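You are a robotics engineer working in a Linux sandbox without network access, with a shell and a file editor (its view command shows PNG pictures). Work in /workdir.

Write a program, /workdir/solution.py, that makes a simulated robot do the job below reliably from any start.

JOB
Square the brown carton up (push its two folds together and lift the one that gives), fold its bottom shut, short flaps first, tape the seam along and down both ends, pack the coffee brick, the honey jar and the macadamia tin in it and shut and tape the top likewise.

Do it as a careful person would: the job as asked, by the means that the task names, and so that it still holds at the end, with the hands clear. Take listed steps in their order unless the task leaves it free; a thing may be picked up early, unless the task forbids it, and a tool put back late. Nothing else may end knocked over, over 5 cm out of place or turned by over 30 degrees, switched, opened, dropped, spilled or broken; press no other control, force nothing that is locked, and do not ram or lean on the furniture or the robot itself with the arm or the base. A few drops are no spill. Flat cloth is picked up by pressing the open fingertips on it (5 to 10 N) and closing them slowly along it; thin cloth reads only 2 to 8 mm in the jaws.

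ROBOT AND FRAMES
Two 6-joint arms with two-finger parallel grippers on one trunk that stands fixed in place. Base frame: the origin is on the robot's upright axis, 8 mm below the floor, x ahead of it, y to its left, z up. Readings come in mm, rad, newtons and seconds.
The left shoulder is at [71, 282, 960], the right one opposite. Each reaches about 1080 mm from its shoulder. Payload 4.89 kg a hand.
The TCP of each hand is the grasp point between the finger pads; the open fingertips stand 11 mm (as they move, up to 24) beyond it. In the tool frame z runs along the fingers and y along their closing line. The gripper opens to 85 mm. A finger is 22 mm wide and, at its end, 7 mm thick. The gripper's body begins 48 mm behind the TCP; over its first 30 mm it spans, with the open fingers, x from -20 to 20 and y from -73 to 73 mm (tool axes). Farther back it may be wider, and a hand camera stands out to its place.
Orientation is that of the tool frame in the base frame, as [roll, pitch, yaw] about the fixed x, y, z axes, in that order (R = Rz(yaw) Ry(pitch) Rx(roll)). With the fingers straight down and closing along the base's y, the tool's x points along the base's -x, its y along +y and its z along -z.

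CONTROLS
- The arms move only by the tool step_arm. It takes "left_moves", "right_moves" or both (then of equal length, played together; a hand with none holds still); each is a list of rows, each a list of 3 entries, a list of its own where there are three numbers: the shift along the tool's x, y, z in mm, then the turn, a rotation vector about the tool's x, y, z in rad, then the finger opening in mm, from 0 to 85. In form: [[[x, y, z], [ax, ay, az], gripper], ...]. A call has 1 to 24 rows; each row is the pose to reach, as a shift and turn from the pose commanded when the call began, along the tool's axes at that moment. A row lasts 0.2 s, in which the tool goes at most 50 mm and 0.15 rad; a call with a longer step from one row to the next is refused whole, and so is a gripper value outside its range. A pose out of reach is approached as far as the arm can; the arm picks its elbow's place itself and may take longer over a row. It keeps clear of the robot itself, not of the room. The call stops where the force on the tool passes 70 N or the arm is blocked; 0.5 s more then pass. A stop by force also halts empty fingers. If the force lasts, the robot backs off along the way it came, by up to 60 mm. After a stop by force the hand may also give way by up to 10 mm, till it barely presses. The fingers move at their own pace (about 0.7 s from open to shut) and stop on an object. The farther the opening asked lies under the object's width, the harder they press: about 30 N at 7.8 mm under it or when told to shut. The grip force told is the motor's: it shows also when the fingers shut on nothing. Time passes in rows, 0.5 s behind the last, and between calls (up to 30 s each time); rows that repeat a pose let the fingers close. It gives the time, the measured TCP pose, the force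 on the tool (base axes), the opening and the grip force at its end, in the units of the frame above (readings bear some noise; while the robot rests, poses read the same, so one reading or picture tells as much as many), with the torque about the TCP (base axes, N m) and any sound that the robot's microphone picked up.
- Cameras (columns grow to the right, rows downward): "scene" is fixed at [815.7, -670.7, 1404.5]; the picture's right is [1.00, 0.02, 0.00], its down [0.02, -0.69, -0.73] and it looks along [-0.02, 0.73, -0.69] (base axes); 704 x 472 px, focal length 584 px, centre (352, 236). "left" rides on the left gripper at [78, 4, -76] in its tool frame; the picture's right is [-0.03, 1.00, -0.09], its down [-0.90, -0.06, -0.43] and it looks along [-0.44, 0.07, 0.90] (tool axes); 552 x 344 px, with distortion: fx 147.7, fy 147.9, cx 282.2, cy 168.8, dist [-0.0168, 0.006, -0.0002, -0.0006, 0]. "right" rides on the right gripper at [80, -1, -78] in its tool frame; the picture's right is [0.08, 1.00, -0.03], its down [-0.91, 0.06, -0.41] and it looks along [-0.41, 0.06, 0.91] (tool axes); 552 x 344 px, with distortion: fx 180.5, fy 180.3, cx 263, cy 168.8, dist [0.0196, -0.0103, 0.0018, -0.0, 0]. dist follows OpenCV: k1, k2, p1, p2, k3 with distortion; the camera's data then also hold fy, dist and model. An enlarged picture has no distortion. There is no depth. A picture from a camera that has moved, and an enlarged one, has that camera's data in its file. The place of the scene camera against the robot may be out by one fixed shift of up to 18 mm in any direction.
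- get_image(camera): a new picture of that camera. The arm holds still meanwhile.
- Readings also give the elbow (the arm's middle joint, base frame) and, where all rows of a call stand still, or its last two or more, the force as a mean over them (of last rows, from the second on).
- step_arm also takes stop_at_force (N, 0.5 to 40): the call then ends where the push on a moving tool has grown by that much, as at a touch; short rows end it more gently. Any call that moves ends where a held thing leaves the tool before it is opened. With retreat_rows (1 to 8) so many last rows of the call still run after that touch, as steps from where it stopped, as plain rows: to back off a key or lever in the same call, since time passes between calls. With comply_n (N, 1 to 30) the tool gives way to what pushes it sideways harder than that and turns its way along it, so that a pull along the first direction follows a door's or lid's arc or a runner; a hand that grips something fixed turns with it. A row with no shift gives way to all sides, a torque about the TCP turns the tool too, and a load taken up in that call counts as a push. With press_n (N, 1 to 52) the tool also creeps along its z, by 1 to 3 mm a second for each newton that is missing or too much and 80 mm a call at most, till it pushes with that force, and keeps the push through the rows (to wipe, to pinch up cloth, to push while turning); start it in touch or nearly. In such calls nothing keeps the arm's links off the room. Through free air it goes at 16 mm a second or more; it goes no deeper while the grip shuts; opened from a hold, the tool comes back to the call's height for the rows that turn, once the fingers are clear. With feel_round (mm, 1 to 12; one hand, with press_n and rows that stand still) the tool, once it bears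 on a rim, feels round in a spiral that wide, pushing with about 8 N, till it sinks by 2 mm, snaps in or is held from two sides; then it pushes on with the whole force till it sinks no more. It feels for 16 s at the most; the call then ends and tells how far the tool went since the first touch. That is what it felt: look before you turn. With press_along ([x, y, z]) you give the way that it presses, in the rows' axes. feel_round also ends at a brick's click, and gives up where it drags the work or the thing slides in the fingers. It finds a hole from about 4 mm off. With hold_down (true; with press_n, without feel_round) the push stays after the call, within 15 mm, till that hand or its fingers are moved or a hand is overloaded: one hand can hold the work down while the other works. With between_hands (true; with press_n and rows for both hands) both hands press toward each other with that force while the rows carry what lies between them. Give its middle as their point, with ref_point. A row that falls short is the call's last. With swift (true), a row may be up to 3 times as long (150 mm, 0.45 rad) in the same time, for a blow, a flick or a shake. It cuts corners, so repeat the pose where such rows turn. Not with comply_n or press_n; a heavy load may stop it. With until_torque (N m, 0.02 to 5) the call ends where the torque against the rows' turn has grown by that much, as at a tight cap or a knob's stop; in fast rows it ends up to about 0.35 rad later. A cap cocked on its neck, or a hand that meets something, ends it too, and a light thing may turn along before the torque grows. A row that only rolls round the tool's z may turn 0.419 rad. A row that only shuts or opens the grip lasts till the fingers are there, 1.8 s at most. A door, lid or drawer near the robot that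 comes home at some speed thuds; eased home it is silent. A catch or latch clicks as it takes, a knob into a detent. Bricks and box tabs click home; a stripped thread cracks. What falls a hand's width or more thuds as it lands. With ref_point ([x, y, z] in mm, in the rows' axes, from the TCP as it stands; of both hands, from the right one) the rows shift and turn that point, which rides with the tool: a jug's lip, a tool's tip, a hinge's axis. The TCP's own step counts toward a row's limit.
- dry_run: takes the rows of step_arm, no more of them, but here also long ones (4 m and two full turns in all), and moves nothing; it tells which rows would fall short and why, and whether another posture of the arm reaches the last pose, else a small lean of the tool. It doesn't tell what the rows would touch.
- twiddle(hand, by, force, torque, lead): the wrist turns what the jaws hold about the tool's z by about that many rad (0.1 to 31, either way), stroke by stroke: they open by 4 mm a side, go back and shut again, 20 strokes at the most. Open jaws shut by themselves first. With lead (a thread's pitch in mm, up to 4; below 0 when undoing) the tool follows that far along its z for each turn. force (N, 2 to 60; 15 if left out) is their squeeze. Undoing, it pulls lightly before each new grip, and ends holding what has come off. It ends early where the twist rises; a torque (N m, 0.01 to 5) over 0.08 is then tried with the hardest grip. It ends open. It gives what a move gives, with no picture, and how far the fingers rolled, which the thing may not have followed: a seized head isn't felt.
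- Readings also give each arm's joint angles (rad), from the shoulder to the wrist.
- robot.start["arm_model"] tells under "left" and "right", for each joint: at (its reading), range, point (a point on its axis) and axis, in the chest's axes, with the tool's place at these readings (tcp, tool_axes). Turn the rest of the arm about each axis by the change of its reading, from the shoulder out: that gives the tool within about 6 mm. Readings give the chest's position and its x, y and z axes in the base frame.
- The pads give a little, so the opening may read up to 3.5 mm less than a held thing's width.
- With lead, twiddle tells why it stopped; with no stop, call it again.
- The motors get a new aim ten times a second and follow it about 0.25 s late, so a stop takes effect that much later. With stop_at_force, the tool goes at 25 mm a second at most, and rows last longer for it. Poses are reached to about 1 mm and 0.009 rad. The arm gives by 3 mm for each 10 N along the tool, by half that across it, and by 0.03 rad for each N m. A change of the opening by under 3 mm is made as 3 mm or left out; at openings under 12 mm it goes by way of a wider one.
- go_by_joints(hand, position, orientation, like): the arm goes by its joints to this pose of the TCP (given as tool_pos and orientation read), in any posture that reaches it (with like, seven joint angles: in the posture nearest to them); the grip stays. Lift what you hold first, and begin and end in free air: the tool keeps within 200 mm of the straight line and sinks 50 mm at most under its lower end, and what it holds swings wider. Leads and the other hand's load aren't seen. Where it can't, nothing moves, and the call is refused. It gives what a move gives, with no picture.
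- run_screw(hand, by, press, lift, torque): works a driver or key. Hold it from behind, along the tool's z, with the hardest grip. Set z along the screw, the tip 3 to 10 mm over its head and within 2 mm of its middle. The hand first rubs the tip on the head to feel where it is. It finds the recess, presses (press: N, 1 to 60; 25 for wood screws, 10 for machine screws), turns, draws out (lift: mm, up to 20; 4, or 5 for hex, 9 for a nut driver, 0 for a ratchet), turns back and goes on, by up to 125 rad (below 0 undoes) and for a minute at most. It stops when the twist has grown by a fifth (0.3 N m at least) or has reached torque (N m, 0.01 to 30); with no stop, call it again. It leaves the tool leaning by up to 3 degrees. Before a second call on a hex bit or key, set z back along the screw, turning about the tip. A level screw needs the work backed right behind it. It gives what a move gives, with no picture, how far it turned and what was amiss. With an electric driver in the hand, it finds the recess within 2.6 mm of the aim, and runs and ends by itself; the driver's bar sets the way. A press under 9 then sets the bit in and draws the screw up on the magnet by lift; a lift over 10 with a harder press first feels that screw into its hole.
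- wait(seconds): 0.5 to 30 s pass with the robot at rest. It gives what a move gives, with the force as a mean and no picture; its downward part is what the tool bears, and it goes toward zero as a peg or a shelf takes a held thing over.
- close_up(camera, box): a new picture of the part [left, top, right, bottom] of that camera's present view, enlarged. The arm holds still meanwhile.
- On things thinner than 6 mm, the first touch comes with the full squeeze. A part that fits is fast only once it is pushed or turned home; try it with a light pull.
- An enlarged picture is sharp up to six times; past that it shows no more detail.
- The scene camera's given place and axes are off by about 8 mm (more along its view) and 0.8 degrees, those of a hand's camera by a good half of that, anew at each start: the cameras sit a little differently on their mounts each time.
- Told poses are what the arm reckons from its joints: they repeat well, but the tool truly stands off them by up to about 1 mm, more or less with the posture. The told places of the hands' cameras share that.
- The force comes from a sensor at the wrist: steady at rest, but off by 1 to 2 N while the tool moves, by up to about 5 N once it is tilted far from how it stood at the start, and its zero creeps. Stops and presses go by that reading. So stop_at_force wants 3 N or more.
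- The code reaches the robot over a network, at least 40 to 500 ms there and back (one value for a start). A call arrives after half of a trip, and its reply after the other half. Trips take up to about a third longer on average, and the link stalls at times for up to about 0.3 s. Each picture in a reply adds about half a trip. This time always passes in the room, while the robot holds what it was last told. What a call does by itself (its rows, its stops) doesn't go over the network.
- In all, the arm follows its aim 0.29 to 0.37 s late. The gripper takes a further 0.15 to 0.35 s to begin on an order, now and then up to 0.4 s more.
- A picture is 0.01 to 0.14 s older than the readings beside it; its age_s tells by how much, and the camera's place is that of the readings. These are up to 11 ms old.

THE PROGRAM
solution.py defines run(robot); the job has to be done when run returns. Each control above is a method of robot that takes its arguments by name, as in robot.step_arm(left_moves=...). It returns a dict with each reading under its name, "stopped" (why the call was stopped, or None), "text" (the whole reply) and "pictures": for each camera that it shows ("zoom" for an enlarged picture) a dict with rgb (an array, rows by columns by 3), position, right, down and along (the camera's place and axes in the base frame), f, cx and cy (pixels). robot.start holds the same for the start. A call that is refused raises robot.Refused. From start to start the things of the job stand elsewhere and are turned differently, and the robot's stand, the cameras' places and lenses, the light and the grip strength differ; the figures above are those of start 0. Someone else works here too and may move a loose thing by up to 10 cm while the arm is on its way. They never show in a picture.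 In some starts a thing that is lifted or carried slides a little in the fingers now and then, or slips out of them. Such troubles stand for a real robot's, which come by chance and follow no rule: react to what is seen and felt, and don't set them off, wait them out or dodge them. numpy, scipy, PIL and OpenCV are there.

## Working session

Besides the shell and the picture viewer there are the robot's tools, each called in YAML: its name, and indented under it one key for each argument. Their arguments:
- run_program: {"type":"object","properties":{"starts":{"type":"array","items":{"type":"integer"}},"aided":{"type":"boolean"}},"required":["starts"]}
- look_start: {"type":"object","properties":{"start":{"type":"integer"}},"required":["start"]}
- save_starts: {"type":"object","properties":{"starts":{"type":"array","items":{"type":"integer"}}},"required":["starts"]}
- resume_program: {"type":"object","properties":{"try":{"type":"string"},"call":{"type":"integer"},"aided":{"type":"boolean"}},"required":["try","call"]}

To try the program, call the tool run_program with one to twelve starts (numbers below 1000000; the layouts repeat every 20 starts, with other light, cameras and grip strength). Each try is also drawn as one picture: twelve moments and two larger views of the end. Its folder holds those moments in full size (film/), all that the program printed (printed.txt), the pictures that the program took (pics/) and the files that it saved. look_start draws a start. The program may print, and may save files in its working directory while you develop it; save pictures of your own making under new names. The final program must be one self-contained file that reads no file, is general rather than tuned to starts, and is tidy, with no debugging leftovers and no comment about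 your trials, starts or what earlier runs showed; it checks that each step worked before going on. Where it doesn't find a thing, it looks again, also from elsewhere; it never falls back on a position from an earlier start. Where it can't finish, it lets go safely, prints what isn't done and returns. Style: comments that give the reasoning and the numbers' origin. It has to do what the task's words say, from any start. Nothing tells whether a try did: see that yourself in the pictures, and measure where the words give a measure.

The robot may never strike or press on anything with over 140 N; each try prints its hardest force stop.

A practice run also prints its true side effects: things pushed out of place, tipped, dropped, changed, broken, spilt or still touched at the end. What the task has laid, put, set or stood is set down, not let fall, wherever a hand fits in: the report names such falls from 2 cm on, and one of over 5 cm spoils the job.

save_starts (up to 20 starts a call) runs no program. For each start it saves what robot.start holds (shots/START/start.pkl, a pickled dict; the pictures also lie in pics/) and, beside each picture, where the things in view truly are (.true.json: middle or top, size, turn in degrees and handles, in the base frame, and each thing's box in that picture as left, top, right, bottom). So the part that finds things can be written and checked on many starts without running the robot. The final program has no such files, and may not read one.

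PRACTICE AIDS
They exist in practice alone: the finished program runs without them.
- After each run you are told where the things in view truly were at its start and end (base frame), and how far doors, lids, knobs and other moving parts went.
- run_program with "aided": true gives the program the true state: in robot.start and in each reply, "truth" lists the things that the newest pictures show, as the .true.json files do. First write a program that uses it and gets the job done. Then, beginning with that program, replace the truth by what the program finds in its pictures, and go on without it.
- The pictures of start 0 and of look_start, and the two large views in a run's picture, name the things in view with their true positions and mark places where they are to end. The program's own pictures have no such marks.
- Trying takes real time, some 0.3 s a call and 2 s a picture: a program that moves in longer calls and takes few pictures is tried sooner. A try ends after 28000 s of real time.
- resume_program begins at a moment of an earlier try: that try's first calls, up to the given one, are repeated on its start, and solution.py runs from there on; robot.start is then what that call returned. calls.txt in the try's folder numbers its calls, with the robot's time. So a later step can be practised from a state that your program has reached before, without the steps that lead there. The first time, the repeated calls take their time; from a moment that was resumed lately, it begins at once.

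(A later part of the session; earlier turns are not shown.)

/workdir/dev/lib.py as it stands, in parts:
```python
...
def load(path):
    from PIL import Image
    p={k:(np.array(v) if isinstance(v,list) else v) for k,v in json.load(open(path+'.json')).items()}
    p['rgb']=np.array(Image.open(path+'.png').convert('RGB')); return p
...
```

View /workdir/view/a.png

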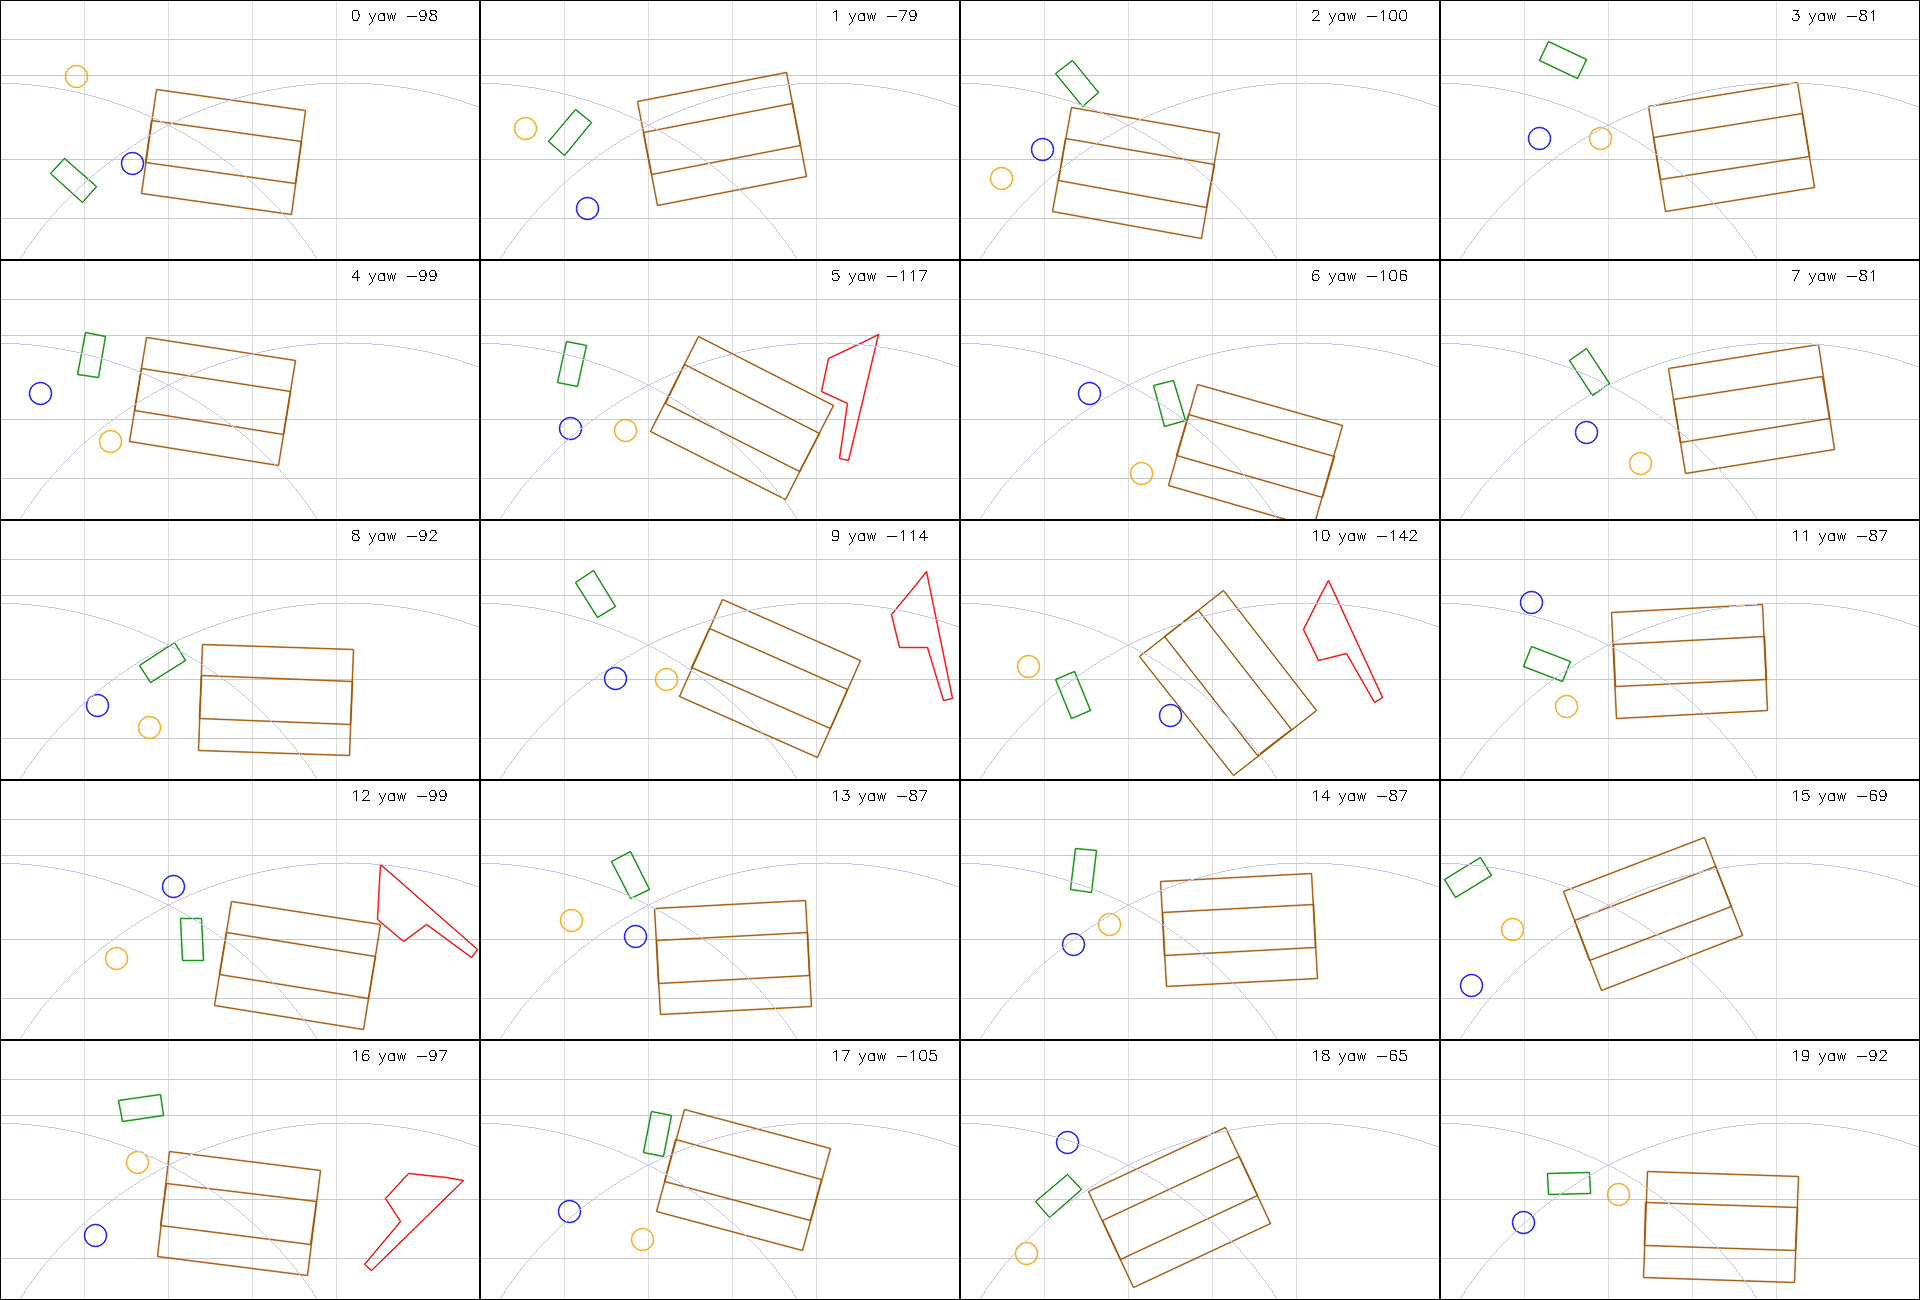

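```bash
cd /workdir && for n in 007 025 031 032; do echo "=== $n"; cat runs/${n}_*/solution.py; done; cat runs/016_*/log.txt | cut -c1-150; cat runs/017_*/log.txt | cut -c1-200
```

```text
=== 007
import sys; sys.path.insert(0,'/workdir/dev')
from lib import *
def run(robot):
    quiet()
    b=Bot(robot); c=b.T['brown carton']; zt=c['foot_top_z'][0]
    u=rot(Z,c['yaw'])@X; v=np.cross(Z,u); O=V(*c['centre'][:2],zt); Rc=np.column_stack([v,-u,Z])
    P=lambda a,bb,h: O+a*u+bb*v+h*Z
    RL=rot(Z,-90)@Rc@DOWN; RR=rot(Z,90)@Rc@DOWN
    b.go(left=[(P(-105-18,0,150),RL,60),(P(-105-18,0,35),RL,60)],right=[(P(255+22,0,150),RR,0),(P(255+22,0,35),RR,0)])
    for g in(0,30,85,60):
        b.go(right=[(P(255+22,0,30),RR,g)]*4)
        b.go(right=[(P(255+22,0,0),RR,g)],step=2,stop_at_force=4); print(g,b.pose('right')[0][2]-zt)
    h=b.pose('right')[0][2]-zt+2
    b.go(left=[(P(-105-18,0,h),RL,60)],right=[(P(255+22,0,h),RR,60)])
    b.pic('scene'); b.angles()
    b.go(right=[(P(255-10,0,h),RR,60)],step=2,stop_at_force=5); b.angles()
    for k in range(8):
        b.go(right=[(b.cmd['right'][0]-2*u,RR,60)],left=[(None,)]); b.angles()
        if -b.force('right')@-u>40: break
    b.pic('scene'); b.angles()
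=== 025
import sys; sys.path.insert(0,'/workdir/dev')
from lib import *
def run(robot):
    quiet()
    b=Bot(robot); b.g={'left':0,'right':85}; zt=732; b.verbose=False
    K=kins(pickle.load(open('/workdir/shots/11/start.pkl','rb')))
    def rep(s): print(s,b.last['time_s'],flaps(b),'FL',b.force('left'),'FR',b.force('right'),b.last['left_grip_width'],b.last['right_grip_width'])
    def where():
        b.pic('scene'); w=[b.T[k]['centre'] for k in('brown carton','back wall')]; c=V(*np.mean(w,0)[:2],zt); u=rot(Z,b.T['brown carton']['yaw'])@X; print(c,u); return c,u,np.cross(Z,u)
    c,u,v=where(); N={'left':-v,'right':v}
    for h,name in(('left','back'),('right','front')):
        P=lambda *a,**k:pinch(c,u,N[h],178,*a,**k)
        if h=='right': b.go(right=[(b.cmd[h][0]+110*Z,)])
        else: b.go(left=[(b.cmd[h][0]+80*Z-60*u,)])
        b.go(**{h:[P(0,30,110),P(0,30),P(0,0)]}); rep('pinch'); t0=0
        for top in(15,30,45,60,70):
            b.go(**{h:[P(t) for t in range(t0,top+1,5)]},step=15,stop_at_force=20); rep(top); t0=top
            assert b.T[name+' bottom flap']['now']>top-15
        b.go(**{h:[P(t) for t in range(top,34,-5)]+[P(35,25),P(35,25,90)]},step=20); rep('off')
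        b.go(**{h:[poke(c,N[h],130,178,0,55,90)]})
    b.pic('scene'); rep('both')
    b.go(**both(lambda h:[poke(c,N[h],77,178,t,58) for t in range(0,86,5)]),step=25); rep(85)
    for t in(90,93):
        b.go(**both(lambda h:[poke(c,N[h],77,178,t,58)])); rep(t)
    b.go(**both(lambda h:[poke(c,N[h],77,178,t) for t in range(95,20,-10)]+[poke(c,N[h],150,178,0,55,60,20)]),step=25); rep('back'); b.pic('scene')
    G=rot(Z,17); g=V(920,-537,761)+G@GRIP; R=G@H
    b.go(right=[(b.cmd['right'][0],)])
    travel(b,K,'right',g-100*R[:,2]+60*Z,R,55)
    b.go(right=[(g-60*R[:,2],R,55),(g,R,55),(g,R,0)],step=20); b.go(right=[(g+250*Z,)]); print(b.last['right_grip_width'],b.last['right_gripper_force'])
    travel(b,K,'right',*gun(c+60*u+300*Z-60*v,-u,20)); b.pic('right'); b.pic('scene'); rep('gun')
=== 031
import sys; sys.path.insert(0,'/workdir/dev')
from lib import *
def run(robot):
    quiet()
    b=Bot(robot); b.g={'left':34,'right':0}; zt=732; b.verbose=False
    c=V(788,-156,zt); u=rot(Z,-14)@X; v=np.cross(Z,u); B=np.array([u,v,Z])
    def rp(s):
        h=[l[7:] for l in b.last['text'].split('\n') if l.startswith('heard')]
        print(b.n,s,B@b.force('right')+4.3*Z,np.round(B@b.last['right_torque']*10,1),b.last['right_grip_width'],h or '')
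    P=lambda a,z,psi,F:gunf(c+a*u+z*Z,-u,psi,F)
    b.go(left=[straddle(c,u,178,90,-80,dz=80)])
    b.go(left=[sidehold(c,u,260,0,150,yaw=35)])
    a=20
    for N in(6,6,6,4,4,4,3,3,3,2,2,2):
        b.go(right=[P(a,192.3,5,N*Z),P(a-6,192.3,5,N*Z)],step=3); a-=6; rp((a,N))
    b.zoom('scene',[180,100,440,280])
    for psi in(15,25,35,45,55,65):
        b.go(right=[P(a,192.3,psi,5*Z)],step=6); 
        b.go(right=[P(a-8,192.3,psi,5*Z)],step=3); a-=8; rp((a,psi))
    b.zoom('scene',[180,100,440,280]); b.pic('right')
    print([t for t in b.last['truth'] if 'gun' in t['name']])
    for dz in(5,10,20,30,40,50,60,80):
        b.go(right=[P(a,192.3+dz,psi,0*Z)],step=6); rp(dz)
        if dz==20: b.zoom('scene',[180,100,440,280])
    b.zoom('scene',[180,100,440,280])
=== 032
import sys; sys.path.insert(0,'/workdir/dev')
from lib import *
def run(robot):
    quiet()
    b=Bot(robot); b.g={'left':34,'right':0}; zt=732; b.verbose=False
    c=V(788,-156,zt); u=rot(Z,-14)@X; v=np.cross(Z,u); B=np.array([u,v,Z])
    def rp(s):
        h=[l[7:] for l in b.last['text'].split('\n') if l.startswith('heard')]
        p,R=b.pose('right'); r=B@(p+R@H.T@(ROLLER-GRIP)-c)
        print(b.n,s,r,B@b.force('right')+4.3*Z,np.round(B@b.last['right_torque']*10,1),B@b.force('left'),b.T['brown carton']['centre'],h or '')
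    P=lambda a,z,psi:gun(c+a*u+z*Z,-u,psi)
    b.go(left=[straddle(c,u,178,90,-80,dz=80)])
    b.go(left=[sidehold(c,u,260,0,150,yaw=35)])
    b.go(right=[P(20,189,5),P(-100,189,20)],step=8); rp('top')
    b.go(left=[sidehold(c,u,200,20,50,yaw=20)]); b.go(left=[sidehold(c,u,166,20,50,yaw=20)],step=6); rp('side')
    for w in((-102,197,25),(-115,196,50),(-127,188,70),(-132,168,80)):
        b.go(right=[P(*w)],step=20); rp(w)
    b.go(right=[P(-112,168,80)],step=3,stop_at_force=5); rp('touch')
    p,R=b.pose('right'); a=u@(p+R@H.T@(ROLLER-GRIP)-c)+3
    for z in(168,155,140,122):
        b.go(right=[P(a,z,80)],step=6); rp(z)
    b.pic('right'); b.zoom('scene',[100,80,400,290])
    for psi in(70,60,50,45,40,35,30):
        b.go(right=[P(a-1,z,psi)],step=12); rp(psi)
        if np.linalg.norm(b.force('right'))>14 or 'snap' in b.last['text']: break
    b.pic('right');  b.zoom('scene',[100,80,400,290])
    for a in(-130,-150,-180,-210):
        b.go(right=[P(a,z,psi)],step=12); rp(a)
    b.go(right=[P(a,z,75)],step=20)
    b.pic('right'); b.pic('scene')
[[-0.   1.   0. ]
 [ 0.9  0.1 -0.4]
 [-0.4 -0.  -0.9]]
65 th 66.7 FL [ 0.4  3.8 -1.4] FR [ 0.3 -2.6  1.5] [838.0, -131.0, 736.0] -87.0 1
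75 th 77.7 FL [-0.2  2.9 -1.4] FR [ 0.6 -1.8  0. ] [840.0, -155.0, 738.0] -87.0 2
90 th 93.4 FL [-0.3  1.8 -1.1] FR [ 0.2 -2.3 -0.4] [842.0, -190.0, 741.0] -87.0 3
75 th 77.7 FL [ 0.   1.4 -0.7] FR [ 0.  -0.7 -0.3] [842.0, -190.0, 741.0] -87.0 3
60 th 62.3 FL [-0.3  0.6 -0.7] FR [ 0.6 -0.1 -0.1] [841.0, -189.0, 741.0] -87.0 2
50 th 52.8 FL [-0.3  0.7 -0.4] FR [ 0.3  0.1 -0.2] [842.0, -189.0, 739.0] -87.0 3
40 th 42.7 FL [-0.1  0.6 -0.2] FR [ 0.5 -0.2 -0.1] [842.0, -189.0, 738.0] -87.0 2
30 th 34.5 FL [0.  0.6 0.1] FR [ 0.5 -0.1  0.9] [841.0, -189.0, 738.0] -87.0 2
20 th 34.5 FL [-0.3  0.8  0.1] FR [0.5 0.8 0.4] [841.0, -189.0, 738.0] -87.0 2
[[-0.8 -0.1  0.6]
 [-0.   1.   0. ]
 [-0.6 -0.  -0.8]]
pin th 33.8 FL [0.1 2.  9.2] FR [0.5 0.7 0.4] [846.0, -189.0, 734.0] -88.0 0
[14] pic scene
[15] pic left
35 th 36.6 FL [0.1 1.5 9. ] FR [-0.3 -0.5 -0.1] [846.0, -189.0, 734.0] -88.0 0
50 th 50.8 FL [0.2 2.2 9. ] FR [ 1.4 -2.8  0.7] [846.0, -189.0, 734.0] -88.0 0
65 th 63.3 FL [-1.6  3.6  9.5] FR [ 4.  -6.   1.2] [846.0, -186.0, 735.0] -87.0 1
80 th 79.1 FL [0.3 1.8 9.3] FR [ 1.  -1.7  0.5] [847.0, -185.0, 735.0] -87.0 1
95 th 93.7 FL [0.9 2.  9.4] FR [ 1.1 -1.8  1.2] [847.0, -185.0, 734.0] -87.0 0
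105 th 104.1 FL [0.9 1.6 9.3] FR [ 1.5 -1.7  1.3] [847.0, -185.0, 734.0] -87.0 0
90 th 89.2 FL [0.5 2.3 9.6] FR [ 1.1 -0.3 -0.8] [847.0, -185.0, 734.0] -87.0 0
75 th 74.0 FL [0.6 2.2 9.5] FR [ 0.  -0.3  0.8] [847.0, -185.0, 734.0] -87.0 0
60 th 59.0 FL [0.5 2.7 9.7] FR [0.6 0.2 0. ] [847.0, -185.0, 734.0] -87.0 0
45 th 55.4 FL [0.9 2.2 9.4] FR [0.  0.  0.8] [847.0, -185.0, 734.0] -87.0 0
60 th 58.8 FL [0.9 1.9 9.2] FR [-0.2 -0.7  0. ] [847.0, -185.0, 734.0] -87.0 0
75 th 73.9 FL [1.  1.9 9.3] FR [ 1.4 -0.8 -0.4] [847.0, -185.0, 734.0] -87.0 0
90 th 89.1 FL [0.7 1.9 9.3] FR [ 0.7 -1.5  0.3] [847.0, -185.0, 734.0] -87.0 0
105 th 104.0 FL [0.9 1.6 9.5] FR [ 2.  -2.6  1.6] [847.0, -185.0, 734.0] -87.0 0
120 th 119.5 FL [0.9 2.  9.3] FR [ 0.8 -1.7 -0.6] [847.0, -185.0, 734.0] -87.0 0
105 th 104.3 FL [0.7 2.5 9.5] FR [1.3 0.1 0.2] [847.0, -185.0, 734.0] -87.0 0
90 th 89.3 FL [0.7 2.3 9.8] FR [-0.2 -0.1 -0.1] [847.0, -185.0, 734.0] -87.0 0
75 th 74.2 FL [0.8 2.1 9.7] FR [ 1.3  0.8 -0.1] [847.0, -185.0, 734.0] -87.0 0
60 th 59.3 FL [0.7 1.9 9.6] FR [0.7 0.6 0.3] [847.0, -185.0, 734.0] -87.0 0
45 th 59.2 FL [0.5 2.4 9.5] FR [1.4 0.5 0.3] [847.0, -185.0, 734.0] -87.0 0
60 th 59.2 FL [0.7 1.8 9.3] FR [ 0.7  0.3 -0.2] [847.0, -185.0, 734.0] -87.0 0
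75 th 73.9 FL [0.8 2.  9.4] FR [ 1.3 -1.1 -0.1] [847.0, -185.0, 734.0] -87.0 0
90 th 89.3 FL [0.8 1.6 9.5] FR [ 1.1 -0.7 -0.2] [847.0, -185.0, 734.0] -87.0 0
105 th 104.0 FL [0.5 2.  9.4] FR [ 1.5 -1.4  0.5] [847.0, -185.0, 734.0] -87.0 0
120 th 119.7 FL [0.8 2.  9.5] FR [ 0.5 -1.3 -0.7] [847.0, -185.0, 734.0] -87.0 0
135 th 135.0 FL [0.7 2.6 9.5] FR [ 0.1 -0.9  1.8] [847.0, -185.0, 734.0] -87.0 0
120 th 126.8 FL [0.2 2.6 9.3] FR [0.4 0.2 0.1] [847.0, -185.0, 734.0] -87.0 0
135 th 135.0 FL [0.7 2.4 9.2] FR [ 1.  -1.7  0.6] [847.0, -185.0, 734.0] -87.0 0
150 th 135.0 FL [3.  4.8 7.9] FR [ -0.3 -16.3  28.4] [852.0, -163.0, 734.0] -81.0 0
135 th 132.2 FL [0.6 2.5 1.5] FR [ 1.4 -0.1  0.6] [852.0, -163.0, 734.0] -81.0 0
120 th 113.0 FL [0.9 2.3 1.3] FR [0.1 0.1 0. ] [852.0, -163.0, 734.0] -81.0 0
105 th 97.5 FL [0.6 1.8 1.7] FR [ 0.6  0.2 -0.4] [852.0, -163.0, 734.0] -81.0 0
90 th 87.9 FL [0.4 1.7 1.7] FR [1.6 0.7 0.1] [852.0, -163.0, 734.0] -81.0 0
75 th 87.9 FL [0.5 1.8 1.4] FR [ 1.  -0.2  0.1] [852.0, -163.0, 734.0] -81.0 0
[50] pic scene
clear th=87.9 b:l-1,r-1,f-0,b3 t:l0,r-0,f0,b0 c=[852.0, -163.0, 734.0] -81.0/0 FL [ 0.7  0.7 -0.8] FR [1.2 1.3 0.3]
beside th=87.9 b:l-1,r-1,f-0,b3 t:l0,r-0,f0,b0 c=[852.0, -163.0, 734.0] -81.0/0 FL [ 1.3  1.5 -0.9] FR [-0.9 -0.9  0.3]
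114 th=87.9 b:l-1,r-1,f-0,b3 t:l0,r-0,f0,b0 c=[852.0, -163.0, 734.0] -81.0/0 FL [ 1.2  2.2 -1.3] FR [-1.9 -0.4  0.1]
110 th=88.0 b:l-1,r-1,f-0,b3 t:l0,r-0,f0,b0 c=[851.0, -161.0, 734.0] -81.0/0 FL [ 1.3  2.5 -0.8] FR [-1.2 -1.2  0.2]
108 th=89.8 b:l-1,r-1,f0,b3 t:l0,r-0,f0,b0 c=[852.0, -163.0, 734.0] -81.0/0 FL [ 0.7  5.8 -1.2] FR [-0.6 -4.   0.6]
106 th=89.9 b:l-1,r-1,f0,b3 t:l0,r-0,f0,b0 c=[852.0, -163.0, 734.0] -81.0/0 FL [-0.3  9.8 -1. ] FR [ 0.1 -8.3  0.4]
104 th=90.0 b:l-1,r-1,f0,b3 t:l0,r-0,f0,b0 c=[852.0, -163.0, 734.0] -81.0/0 FL [-0.9 13.  -0.9] FR [  0.3 -12.3   0.4]
103 th=90.1 b:l-1,r-1,f0,b3 t:l0,r-0,f0,b0 c=[852.0, -163.0, 734.0] -81.0/0 FL [-1.4 14.9 -0.7] FR [  0.9 -13.8   0.2]
[9] pic scene
lift th=90.1 b:l-1,r-1,f0,b3 t:l0,r-0,f0,b0 c=[852.0, -164.0, 773.0] -81.0/0 FL [-0.5 15.4 -2.3] FR [  0.9 -14.3  -0.8]
0.16666666666666666 th=89.9 b:l-1,r-1,f0,b3 t:l0,r-0,f0,b0 c=[822.0, -166.0, 798.0] -83.0/15 FL [-0.5 14.3 -2.1] FR [  1.  -13.1  -1.2]
0.3333333333333333 th=90.0 b:l-1,r-1,f0,b3 t:l0,r-0,f0,b0 c=[792.0, -166.0, 823.0] -84.0/30 FL [-0.5 14.  -1.6] FR [  1.3 -12.9  -0.4]
0.5 th=90.4 b:l-1,r-1,f0,b3 t:l0,r-0,f0,b0 c=[765.0, -166.0, 847.0] -86.0/45 FL [-0.6 13.8 -1.5] FR [  2.8 -12.4  -1.1]
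0.6666666666666666 th=90.5 b:l-1,r-1,f0,b3 t:l0,r-0,f0,b0 c=[741.0, -165.0, 869.0] -87.0/60 FL [-0.6 12.9 -1.5] FR [  3.  -12.   -1.1]
0.8333333333333334 th=90.5 b:l-1,r-1,f-0,b3 t:l0,r-0,f0,b0 c=[722.0, -163.0, 886.0] -89.0/75 FL [ 0.  13.4 -0.2] FR [  3.5 -12.   -1.2]
1.0 th=91.0 b:l-1,r-1,f-0,b3 t:l0,r-0,f0,b0 c=[708.0, -160.0, 902.0] -91.0/90 FL [-0.3 13.8  0.4] FR [  3.8 -11.9  -1.4]
[17] pic scene
140 th=90.9 b:l-1,r-1,f-0,b3 t:l0,r-0,f0,b0 c=[708.0, -160.0, 872.0] -90.0/90 FL [-0.1 15.   0.4] FR [  3.7 -12.7  -0.2]
132 th=90.8 b:l-1,r-1,f-0,b3 t:l0,r-0,f0,b0 c=[708.0, -160.0, 864.0] -91.0/90 FL [-0.3 14.7  0.1] FR [  4.1 -13.2  -1.3]
128 th=90.7 b:l-1,r-1,f-0,b3 t:l0,r-0,f0,b0 c=[708.0, -160.0, 860.0] -90.0/90 FL [-0.7 13.4  1.3] FR [  3.8 -12.2  -1.2]
126 th=90.4 b:l-1,r-1,f-0,b3 t:l0,r-0,f0,b0 c=[708.0, -160.0, 859.0] -90.0/90 FL [-0.2 14.   3. ] FR [  3.7 -13.1  -0.8]
124 th=90.4 b:l-1,r-1,f-0,b3 t:l0,r-0,f0,b0 c=[708.0, -160.0, 859.0] -90.0/90 FL [-0.7 11.9  7.1] FR [  4.9 -12.3   3. ]
free th=90.4 b:l-1,r-1,f-0,b3 t:l0,r-0,f1,b-0 c=[707.0, -160.0, 859.0] -90.0/90 FL [0.1 0.5 0.3] FR [ 4.6  1.3 -1.4]
free th=90.4 b:l-1,r-1,f-0,b3 t:l0,r-0,f1,b-0 c=[707.0, -160.0, 859.0] -90.0/90 FL [ 1.   0.4 -0.3] FR [0.4 0.3 0.2]
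[25] pic scene
[26] pic left
[27] pic right
```

```bash
cd /workdir && python3 -c "
import json,pickle
d=json.load(open('shots/11/pics/000_scene.true.json'))
for t in d['things']: print(t)
print([k for k in d if k!='things'])
s=pickle.load(open('shots/11/start.pkl','rb'))
print(s.keys()); print({k:v for k,v in s['pictures']['left'].items() if k!='rgb'}); print(s['arm_model']['right'])
"
```

```text
{'name': 'brown carton', 'centre': [839.0, -120.0, 734.0], 'size': [210.0, 101.0, 4.0], 'yaw': -87.0, 'tilt': 0, 'foot_top_z': [732.0, 736.0]}
{'name': 'coffee brick', 'centre': [837.0, 145.0, 757.0], 'size': [100.0, 50.0, 50.0], 'yaw': 69.0, 'tilt': 0, 'foot_top_z': [732.0, 782.0], 'box': [300, 89, 342, 152]}
{'name': 'brown carton inside', 'top': [794.0, -122.0, 811.0], 'size': [198.0, 138.0], 'yaw': -87.0}
{'name': 'honey jar', 'centre': [736.0, 98.0, 765.0], 'size': [51.0, 51.0, 66.0], 'yaw': -69.0, 'tilt': 0, 'foot_top_z': [732.0, 798.0], 'box': [244, 116, 280, 168]}
{'name': 'macadamia tin', 'centre': [984.0, 182.0, 761.0], 'size': [55.0, 55.0, 58.0], 'yaw': 29.0, 'tilt': 0, 'foot_top_z': [732.0, 790.0], 'box': [387, 71, 420, 117]}
{'name': 'brown carton back bottom flap', 'centre': [758.0, -274.0, 743.0], 'handles': [[730.0, -310.0, 743.0]], 'moves': 'turns', 'axis': [0.05, -1.0, 0.0], 'pivot': [796.0, -272.0, 743.0], 'now': 0.0, 'shut_open': [90.0, 0.0], 'box': [266, 281, 356, 435]}
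{'name': 'brown carton right bottom flap', 'centre': [764.0, -304.0, 737.0], 'handles': [[733.0, -282.0, 736.0]], 'moves': 'turns', 'axis': [-0.05, 1.0, -0.03], 'pivot': [802.0, -302.0, 737.0], 'now': -0.0, 'shut_open': [90.0, 0.0], 'box': [295, 421, 355, 436]}
{'name': 'brown carton back wall', 'centre': [847.0, -270.0, 743.0], 'moves': 'turns', 'axis': [-1.0, -0.05, 0.0], 'pivot': [852.0, -375.0, 741.0], 'now': 178.0, 'shut_open': [90.0, 0.0], 'box': [320, 265, 442, 424]}
{'name': 'brown carton front bottom flap', 'centre': [750.0, -125.0, 734.0], 'handles': [[719.0, -92.0, 734.0]], 'moves': 'turns', 'axis': [-0.05, 1.0, 0.0], 'pivot': [788.0, -123.0, 734.0], 'now': 0.0, 'shut_open': [90.0, 0.0], 'box': [253, 214, 321, 322]}
{'name': 'brown carton right wall', 'centre': [848.0, -300.0, 737.0], 'moves': 'turns', 'axis': [-1.0, -0.05, 0.0], 'pivot': [845.0, -225.0, 736.0], 'now': 2.0, 'shut_open': [90.0, 0.0], 'box': [359, 406, 438, 424]}
{'name': 'brown carton left bottom flap', 'centre': [753.0, -94.0, 740.0], 'handles': [[724.0, -120.0, 741.0]], 'moves': 'turns', 'axis': [0.05, -1.0, 0.03], 'pivot': [791.0, -92.0, 740.0], 'now': 0.0, 'shut_open': [90.0, 0.0], 'box': [255, 203, 323, 288]}
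{'name': 'brown carton left wall', 'centre': [837.0, -90.0, 740.0], 'moves': 'turns', 'axis': [-1.0, -0.05, 0.0], 'pivot': [841.0, -165.0, 741.0], 'now': 2.0, 'shut_open': [90.0, 0.0], 'box': [304, 192, 391, 278]}
{'name': 'brown carton right top flap', 'centre': [933.0, -295.0, 737.0], 'handles': [[963.0, -294.0, 737.0]], 'moves': 'turns', 'axis': [0.05, -1.0, 0.03], 'pivot': [895.0, -297.0, 737.0], 'now': -0.0, 'shut_open': [90.0, 0.0], 'box': [441, 390, 497, 403]}
{'name': 'brown carton back top flap', 'centre': [936.0, -265.0, 743.0], 'handles': [[965.0, -264.0, 743.0]], 'moves': 'turns', 'axis': [-0.05, 1.0, 0.0], 'pivot': [897.0, -267.0, 743.0], 'now': 0.0, 'shut_open': [90.0, 0.0], 'box': [394, 257, 501, 402]}
['time_s']
dict_keys(['stopped', 'text', 'time_s', 'left_tool_pos', 'left_orientation', 'left_wrist_force', 'left_torque', 'left_grip_width', 'left_gripper_force', 'left_joint angles', 'left_elbow', 'right_tool_pos', 'right_orientation', 'right_wrist_force', 'right_torque', 'right_grip_width', 'right_gripper_force', 'right_joint angles', 'right_elbow', 'chest position', 'chest axes', 'pictures', 'arm_model'])
{'position': array([ 532.9,  214.3, 1143.1]), 'right': array([0.0139, 0.9998, 0.0168]), 'down': array([ 0.9219, -0.0193,  0.3871]), 'along': array([ 0.3873,  0.0101, -0.9219]), 'f': 232.2, 'cx': 284.4, 'cy': 173.6, 'fy': 232.7, 'dist': array([-0.0063, -0.0166,  0.0008,  0.0001,  0.    ]), 'model': 'radial', 'age_s': 0.022}
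{'at': [-0.06999, 0.13387, 0.0, 1.80031, 1.93452, 1.57149, -0.06946], 'range': [[-2.96706, 2.96706], [-1.65806, 1.95477], [0.0, 0.0], [0.03491, 2.86234], [-1.15192, 4.76475], [-2.96706, 2.96706], [-3.05433, 3.05433]], 'point': [[60.0, -420.0, 0.0], [69.7, -282.3, 0.0], [69.7, -282.3, 0.0], [117.1, -417.0, 421.2], [482.6, -442.6, 281.9], [491.5, -315.9, 281.9], [591.3, -323.0, 181.9]], 'axis': [[0.0, 0.0, 1.0], [0.0699, 0.9976, 0.0], [0.0, 0.0, 0.0], [0.0699, 0.9976, 0.0], [-0.0699, -0.9976, 0.0], [-0.9976, 0.0699, -0.0003], [0.0003, -0.0007, -1.0]], 'slides': [False, False, False, False, False, False, False], 'tcp': [591.3, -323.1, 39.9], 'tool_axes': [[-1.0, 0.0006, -0.0003], [0.0006, 1.0, -0.0007], [0.0003, -0.0007, -1.0]]}
```

```bash
cd /workdir && cat runs/007_*/log.txt | cut -c1-190 | tail -14; cat runs/008_*/log.txt | cut -c1-190 | tail -18; cat runs/009_*/solution.py | tail -8;  cat runs/009_*/log.txt | cut -c1-190 | head -20; cat runs/035_*/solution.py | tail -14; cat runs/035_*/log.txt | cut -c1-120 | head -12; cd dev; python3 t2.py 770 -80 -75
```

```text
[15] t=27.9  |L p=[833.5   5.6 753.5] e=[0.9 2.8 0.4] a=0.003 F=[-0.3  7.1  0.4] g=60.3/0.1 |R p=[ 852.4 -376.3  753.2] e=[ 0.4 -3.6  0.3] a=0.007 F=[ 0.8 -7.6 -0.9] g=60.0/0.1
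   truth: BW=178.0 LW=2.0 bb=0 bt=0 fb=0 ft=0 lb=0 lt=0 rt=-0 carton@[839, -111, 734]/-87/0
[16] t=29.0  |L p=[833.6   6.4 753.6] e=[1.  3.6 0.5] a=0.005 F=[-0.6  9.4  0.5] g=60.3/0.5 |R p=[ 852.3 -375.4  753.1] e=[ 0.4 -4.7  0.2] a=0.009 F=[ 1.2 -9.8 -1. ] g=60.0/0.2
   truth: BW=178.0 LW=2.0 bb=0 bt=0 fb=0 ft=0 lb=0 lt=0 rt=-0 carton@[839, -110, 734]/-87/0
[17] t=30.0  |L p=[833.8   7.5 753.7] e=[1.2 4.7 0.6] a=0.007 F=[-0.6 11.8  1.1] g=60.3/0.2 |R p=[ 852.  -374.3  753.1] e=[ 0.2 -5.6  0.2] a=0.011 F=[  1.1 -12.3  -0.3] g=60.0/0.1
   truth: BW=178.0 LW=2.0 bb=0 bt=0 fb=0 ft=0 lb=0 lt=0 rt=-0 carton@[839, -109, 734]/-87/0
[18] t=31.1  |L p=[834.    8.3 753.5] e=[1.4 5.5 0.4] a=0.009 F=[-0.8 14.   0.8] g=60.3/0.4 |R p=[ 852.5 -373.4  753.3] e=[ 0.8 -6.7  0.4] a=0.013 F=[  0.5 -14.1  -0.2] g=60.0/0.1
   truth: BW=178.0 LW=2.0 bb=0 bt=0 fb=0 ft=0 lb=0 lt=0 rt=-0 carton@[839, -108, 734]/-87/0
[19] t=32.1  |L p=[834.1   9.2 753.7] e=[1.5 6.4 0.6] a=0.010 F=[-1.1 16.2  1.6] g=60.3/0.3 |R p=[ 852.5 -372.4  753.3] e=[ 0.9 -7.7  0.4] a=0.014 F=[  1.3 -16.5  -0.5] g=60.0/0.1
   truth: BW=178.0 LW=2.0 bb=0 bt=0 fb=0 ft=0 lb=0 lt=0 rt=-0 carton@[839, -107, 734]/-87/0
[20] t=33.2  |L p=[834.2  10.2 753.7] e=[1.6 7.4 0.6] a=0.012 F=[-1.  18.3  1.5] g=60.3/0.1 |R p=[ 852.8 -371.4  753.2] e=[ 1.3 -8.7  0.3] a=0.016 F=[  1.4 -19.7   0.8] g=60.0/0.1
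   truth: BW=178.0 LW=2.0 bb=0 bt=0 fb=0 ft=0 lb=0 lt=0 rt=-0 carton@[839, -106, 734]/-87/0
[21] pic scene
   truth: BW=178.0 LW=2.0 RW=2.0 bb=0 bt=0 fb=0 ft=0 lb=0 lt=0 rt=-0 carton@[839, -106, 734]/-87/0
[6] t=39.7  |L p=[835.8  20.9 753.8] e=[ 1.6 10.7  0.1] a=0.025 F=[-3.1 45.9  3.8] g=60.3/0.1 |R p=[ 852.2 -359.4  755.1] e=[  0.8 -12.2   1.8] a=0.020 F=[  3.8 -49.2   0.5] g=60.0/0.0
   truth: BW=177.3 LW=2.7 RW=2.7 bb=0 bt=0 fb=0 ft=0 lb=0 lt=0 rt=-0 carton@[840, -94, 734]/-87/0
[7] t=40.7  |L p=[836.2  22.9 754.1] e=[ 2.  12.7  0.4] a=0.028 F=[-3.8 50.9  3.3] g=60.3/0.4 |R p=[ 852.2 -357.3  755.2] e=[  1.  -14.1   1.9] a=0.025 F=[  3.7 -53.4   0.6] g=60.0/0.0
   truth: BW=177.3 LW=2.7 RW=2.7 bb=0 bt=0 fb=0 ft=0 lb=0 lt=0 rt=-0 carton@[840, -92, 734]/-87/0
[8] t=41.8  |L p=[836.5  24.8 754.1] e=[ 2.3 14.6  0.4] a=0.034 F=[-3.3 55.4  4.2] g=60.3/0.1 |R p=[ 852.3 -355.5  755.8] e=[  1.3 -16.3   2.5] a=0.029 F=[  4.7 -59.    0.7] g=60.0/0.1
   truth: BW=177.0 LW=3.0 RW=3.0 bb=0 bt=0 fb=0 ft=0 lb=0 lt=0 rt=-0 carton@[841, -90, 734]/-87/0
[9] t=42.8  |L p=[836.5  25.  754.1] e=[ 2.3 14.8  0.4] a=0.035 F=[-3.5 55.5  4.8] g=60.3/0.0 |R p=[ 851.9 -354.7  762.2] e=[  0.9 -15.5   2.9] a=0.029 F=[  3.5 -57.6   2.7] g=60.0/0.0
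   truth: BW=174.7 LW=5.3 RW=5.3 bb=0 bt=0 fb=0 ft=0 lb=0 lt=0 rt=-0 carton@[840, -90, 734]/-87/0
[10] t=43.9  |L p=[836.4  25.  754.1] e=[ 2.2 14.8  0.4] a=0.033 F=[-2.7 55.3  3.3] g=60.3/0.0 |R p=[ 852.3 -354.1  768.7] e=[  1.3 -14.9   3.4] a=0.027 F=[  2.9 -54.2   4.9] g=60.0/0.1
   truth: BW=172.0 LW=8.0 RW=8.0 bb=0 bt=0 fb=0 ft=0 lb=0 lt=0 rt=-0 carton@[841, -90, 734]/-87/0
[11] t=44.9  |L p=[836.4  24.9 754. ] e=[ 2.2 14.7  0.3] a=0.032 F=[-3.5 55.7  3.7] g=60.3/0.1 |R p=[ 852.  -353.4  775.3] e=[  1.  -14.2   4. ] a=0.025 F=[  3.1 -51.9   5.4] g=60.0/0.2
   truth: BW=169.5 LW=10.5 RW=10.5 bb=0 bt=0 fb=0 ft=0 lb=0 lt=0 rt=-0 carton@[841, -91, 734]/-87/0
[12] t=46.0  |L p=[836.4  24.7 754. ] e=[ 2.2 14.5  0.3] a=0.030 F=[-3.1 54.7  3.9] g=60.3/0.2 |R p=[ 852.4 -352.2  783.8] e=[  1.4 -13.    6.5] a=0.025 F=[  5.5 -50.1   7.8] g=60.0/0.0
   truth: BW=166.3 LW=13.7 RW=13.7 bb=0 bt=0 fb=0 ft=0 lb=0 lt=0 rt=-0 carton@[841, -91, 734]/-87/0
[13] t=47.0  |L p=[836.   24.  753.9] e=[ 1.8 13.8  0.2] a=0.028 F=[-2.4 52.8  3.9] g=60.3/0.8 |R p=[ 852.7 -351.8  790.5] e=[  1.7 -12.6   7.2] a=0.022 F=[  2.7 -47.3   8.9] g=60.3/0.8
   truth: BW=163.7 LW=16.3 RW=16.3 bb=0 bt=0 fb=0 ft=0 lb=0 lt=0 rt=-0 carton@[841, -92, 734]/-87/0
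[14] pic scene
   truth: BW=163.7 LW=16.4 RW=16.4 bb=0 bt=0 fb=0 ft=0 lb=0 lt=0 rt=-0 carton@[841, -92, 734]/-87/0
        return
    def at(t): 
        t=np.radians(t); return p0+150*(np.sin(t)-0.035)*Z-150*(1-np.cos(t))*u
    for t in (20,30,45,60):
        b.go(right=[(at(t)+u*min(t-14,12),None,60)],left=[(None,)],step=10,tag=str(t)); b.angles()
    for t in (57,54,50,45,35,25,15):
        b.go(right=[(at(t)+u*12,None,60)],left=[(None,)],step=10,tag=str(t)); b.angles()
    b.call('wait',seconds=10); b.angles()
[1] t=34.5  |L p=[834.3  10.6 753.7] e=[0.1 0.4 0. ] a=0.003 F=[-1.7 19.7  1.8] g=60.3/0.3 |R p=[ 852.1 -370.5  761. ] e=[-0.6  0.1 -0.1] a=0.002 F=[  2.  -20.8  -0.3] g=60.0/0.1
   truth: BW=178.0 LW=2.0 RW=2.0 bb=0 bt=0 fb=0 ft=0 lb=0 lt=0 rb=-0 rt=-0 carton@[839, -105, 736]/-87/1
[2] t=35.5  |L p=[834.5  10.8 753.9] e=[0.3 0.6 0.2] a=0.003 F=[-1.8 19.7  1.4] g=60.3/0.2 |R p=[ 852.3 -370.1  768.6] e=[-0.3 -0.4 -0.3] a=0.002 F=[  2.  -20.3  -0.1] g=60.0/0.1
   truth: BW=178.0 LW=2.0 RW=2.0 bb=0 bt=0 fb=0 ft=0 lb=0 lt=0 rb=-0 rt=-0 carton@[839, -105, 738]/-87/2
[3] t=36.6  |L p=[834.5  11.  753.9] e=[0.3 0.8 0.2] a=0.003 F=[-2.  20.5  1.9] g=60.3/0.2 |R p=[ 852.1 -369.6  777. ] e=[-0.5 -1.2  0.3] a=0.004 F=[  1.1 -20.8   0.7] g=60.0/0.1
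   truth: BW=178.0 LW=2.0 RW=2.0 bb=0 bt=0 fb=0 ft=0 lb=0 lt=0 rb=-0 rt=-0 carton@[839, -105, 741]/-87/4
[4] t=37.6  |L p=[834.5  11.2 753.9] e=[0.3 1.  0.2] a=0.003 F=[-2.2 21.3  1.5] g=60.3/0.3 |R p=[ 851.6 -368.6  784.9] e=[-0.9 -1.8  0.6] a=0.005 F=[  1.8 -23.1   1.2] g=60.0/0.1
   truth: BW=178.0 LW=2.0 RW=2.0 bb=0 bt=0 fb=0 ft=0 lb=0 lt=0 rb=-0 rt=-0 carton@[839, -105, 743]/-87/5
        b.go(right=[P(a,200,psi,off)],step=12); o=['RIP'] if 'heard' in b.last['text'] else []
        b.go(right=[P(a,195,psi,off)]*4); f0=b.force('right')[2]
        for z in np.arange(193,184,-0.25):
            b.go(right=[P(a,z,psi,off)]*3); f=b.force('right')[2]-f0; o.append(round(float(f),1))
            if 'heard' in b.last['text']: o.append('rip'); break
            if f>9: break
        print(b.n,a,psi,off,o)
        b.go(right=[P(a,200,psi,off)],step=12)
    probe(-8,9); probe(-28,9,10); probe(-48,9,-10); b.zoom('scene',[180,100,440,280])
    probe(-66,9,-20); probe(-66,9,-15);  b.zoom('scene',[180,100,440,280]); probe(-66,9,0)
    b.go(right=[P(-84,200,35)],step=12)
    b.go(left=[sidehold(c,u,200,yaw=35)]); b.go(left=[sidehold(c,u,167,yaw=35)],step=6)
    probe(-84,35); probe(-102,35)
    b.zoom('scene',[180,100,440,280])
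10 -8 9 0 [1.1, 1.4, 1.1, 4.3, 5.0, 'rip']
18 -28 9 10 [-0.2, -0.1, 2.3, 2.8, 4.1, 'rip']
25 -48 9 -10 [1.3, 1.7, 1.8, 4.1, 'rip']
[27] zoom scene [180, 100, 440, 280]
42 -66 9 -20 [2.5, 2.7, 3.8, 4.1, 6.4, 6.6, 6.3, 6.4, 8.8, 8.8, 8.8, 8.7, 10.8]
47 -66 9 -15 [3.1, 5.0, 'rip']
[49] zoom scene [180, 100, 440, 280]
63 -66 9 0 [2.1, 2.4, 4.1, 4.2, 6.6, 6.6, 6.7, 6.7, 8.7, 8.8, 8.4, 10.6]
95 -84 35 0 [4.2, 4.4, 6.1, 6.1, 6.0, 6.2, 5.8, 5.9, 6.8, 6.8, 7.8, 7.8, 7.9, 7.8, 7.8, 7.7, 8.0, 8.1, 8.3, 8.9, 8.9, 8.
106 -102 35 0 [0.5, 0.4, 0.5, 0.4, 3.0, 3.0, 3.2, 5.3, 'rip']
[108] zoom scene [180, 100, 440, 280]
sq15       L s0.67  q5=107 q6= -80 tb  49grip  R s0.65  q5= 47 q6= -97 tb  49grip  gap 198 grip-grip
sq105      L s0.83  q5= 64 q6= -62 tb 182grip  R s0.93  q5= 72 q6=-104 tb 182grip  gap 198 grip-grip
sq105lo    L s0.81  q5= 64 q6= -62 tb  69grip  R s0.91  q5= 72 q6=-104 tb  69grip  gap 198 grip-grip
A0         L s0.72  q5= 54 q6= -62 tb 219cam   R s0.87  q5= 90 q6=  -5 tb 300grip  gap 166 grip-grip
A1         L s0.76  q5= 55 q6= -55 tb 176cam   R s0.84  q5= 90 q6=   1 tb 197grip  gap 14 grip-grip
B0         L s0.84  q5= 50 q6= -57 tb 237cam   R s0.84  q5= 90 q6=   1 tb 197grip  gap 52 grip-grip
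B1         L s0.70  q5= 73 q6= -72 tb 172fore  R s0.84  q5= 90 q6=   1 tb 197grip  gap 13 grip-grip
B1lo       L s0.70  q5= 73 q6= -72 tb  98fore  R s0.81  q5= 90 q6=   1 tb 123grip  gap 13 grip-grip
C0         L s0.70  q5= 73 q6= -72 tb 172fore  R s0.64  q5= 90 q6=   1 tb 253grip  gap 85 grip-grip
C1         L s0.70  q5= 73 q6= -72 tb 172fore  R s0.69  q5= 90 q6=   0 tb 207grip  gap 32 grip-grip
D0         L s0.79  q5= 50 q6= -57 tb 233cam   R s0.69  q5= 90 q6=   0 tb 207grip  gap 72 grip-grip
gs         L s0.74  q5= 50 q6= -56 tb 178cam   R s0.69  q5= 33 q6=   0 tb  98roll  gap 209 grip-nose
gslo       L s0.72  q5= 50 q6= -56 tb 104cam   R s0.69  q5= 33 q6=   0 tb  24roll  gap 209 grip-nose
gs2        R s0.71  q5= 64 q6=  -7 tb 182nose 
gmid       L s0.74  q5= 50 q6= -56 tb 178cam   R s0.72  q5= 88 q6=  -2 tb 176nose  gap 66 grip-nose
gcorner    R s0.92  q5=155 q6= -15 tb 183nose 
ge         L s0.85  q5= 88 q6=  -5 tb 206grip  R s0.95  q5=166 q6= -31 tb 150nose  gap 45 fore-roll
gelo       L s0.83  q5= 88 q6=  -5 tb 132grip  R s0.96  q5=166 q6= -31 tb  34nose  gap 66 cam-roll
gcut       R s0.84  q5=129 q6=  -0 tb 113nose 
```

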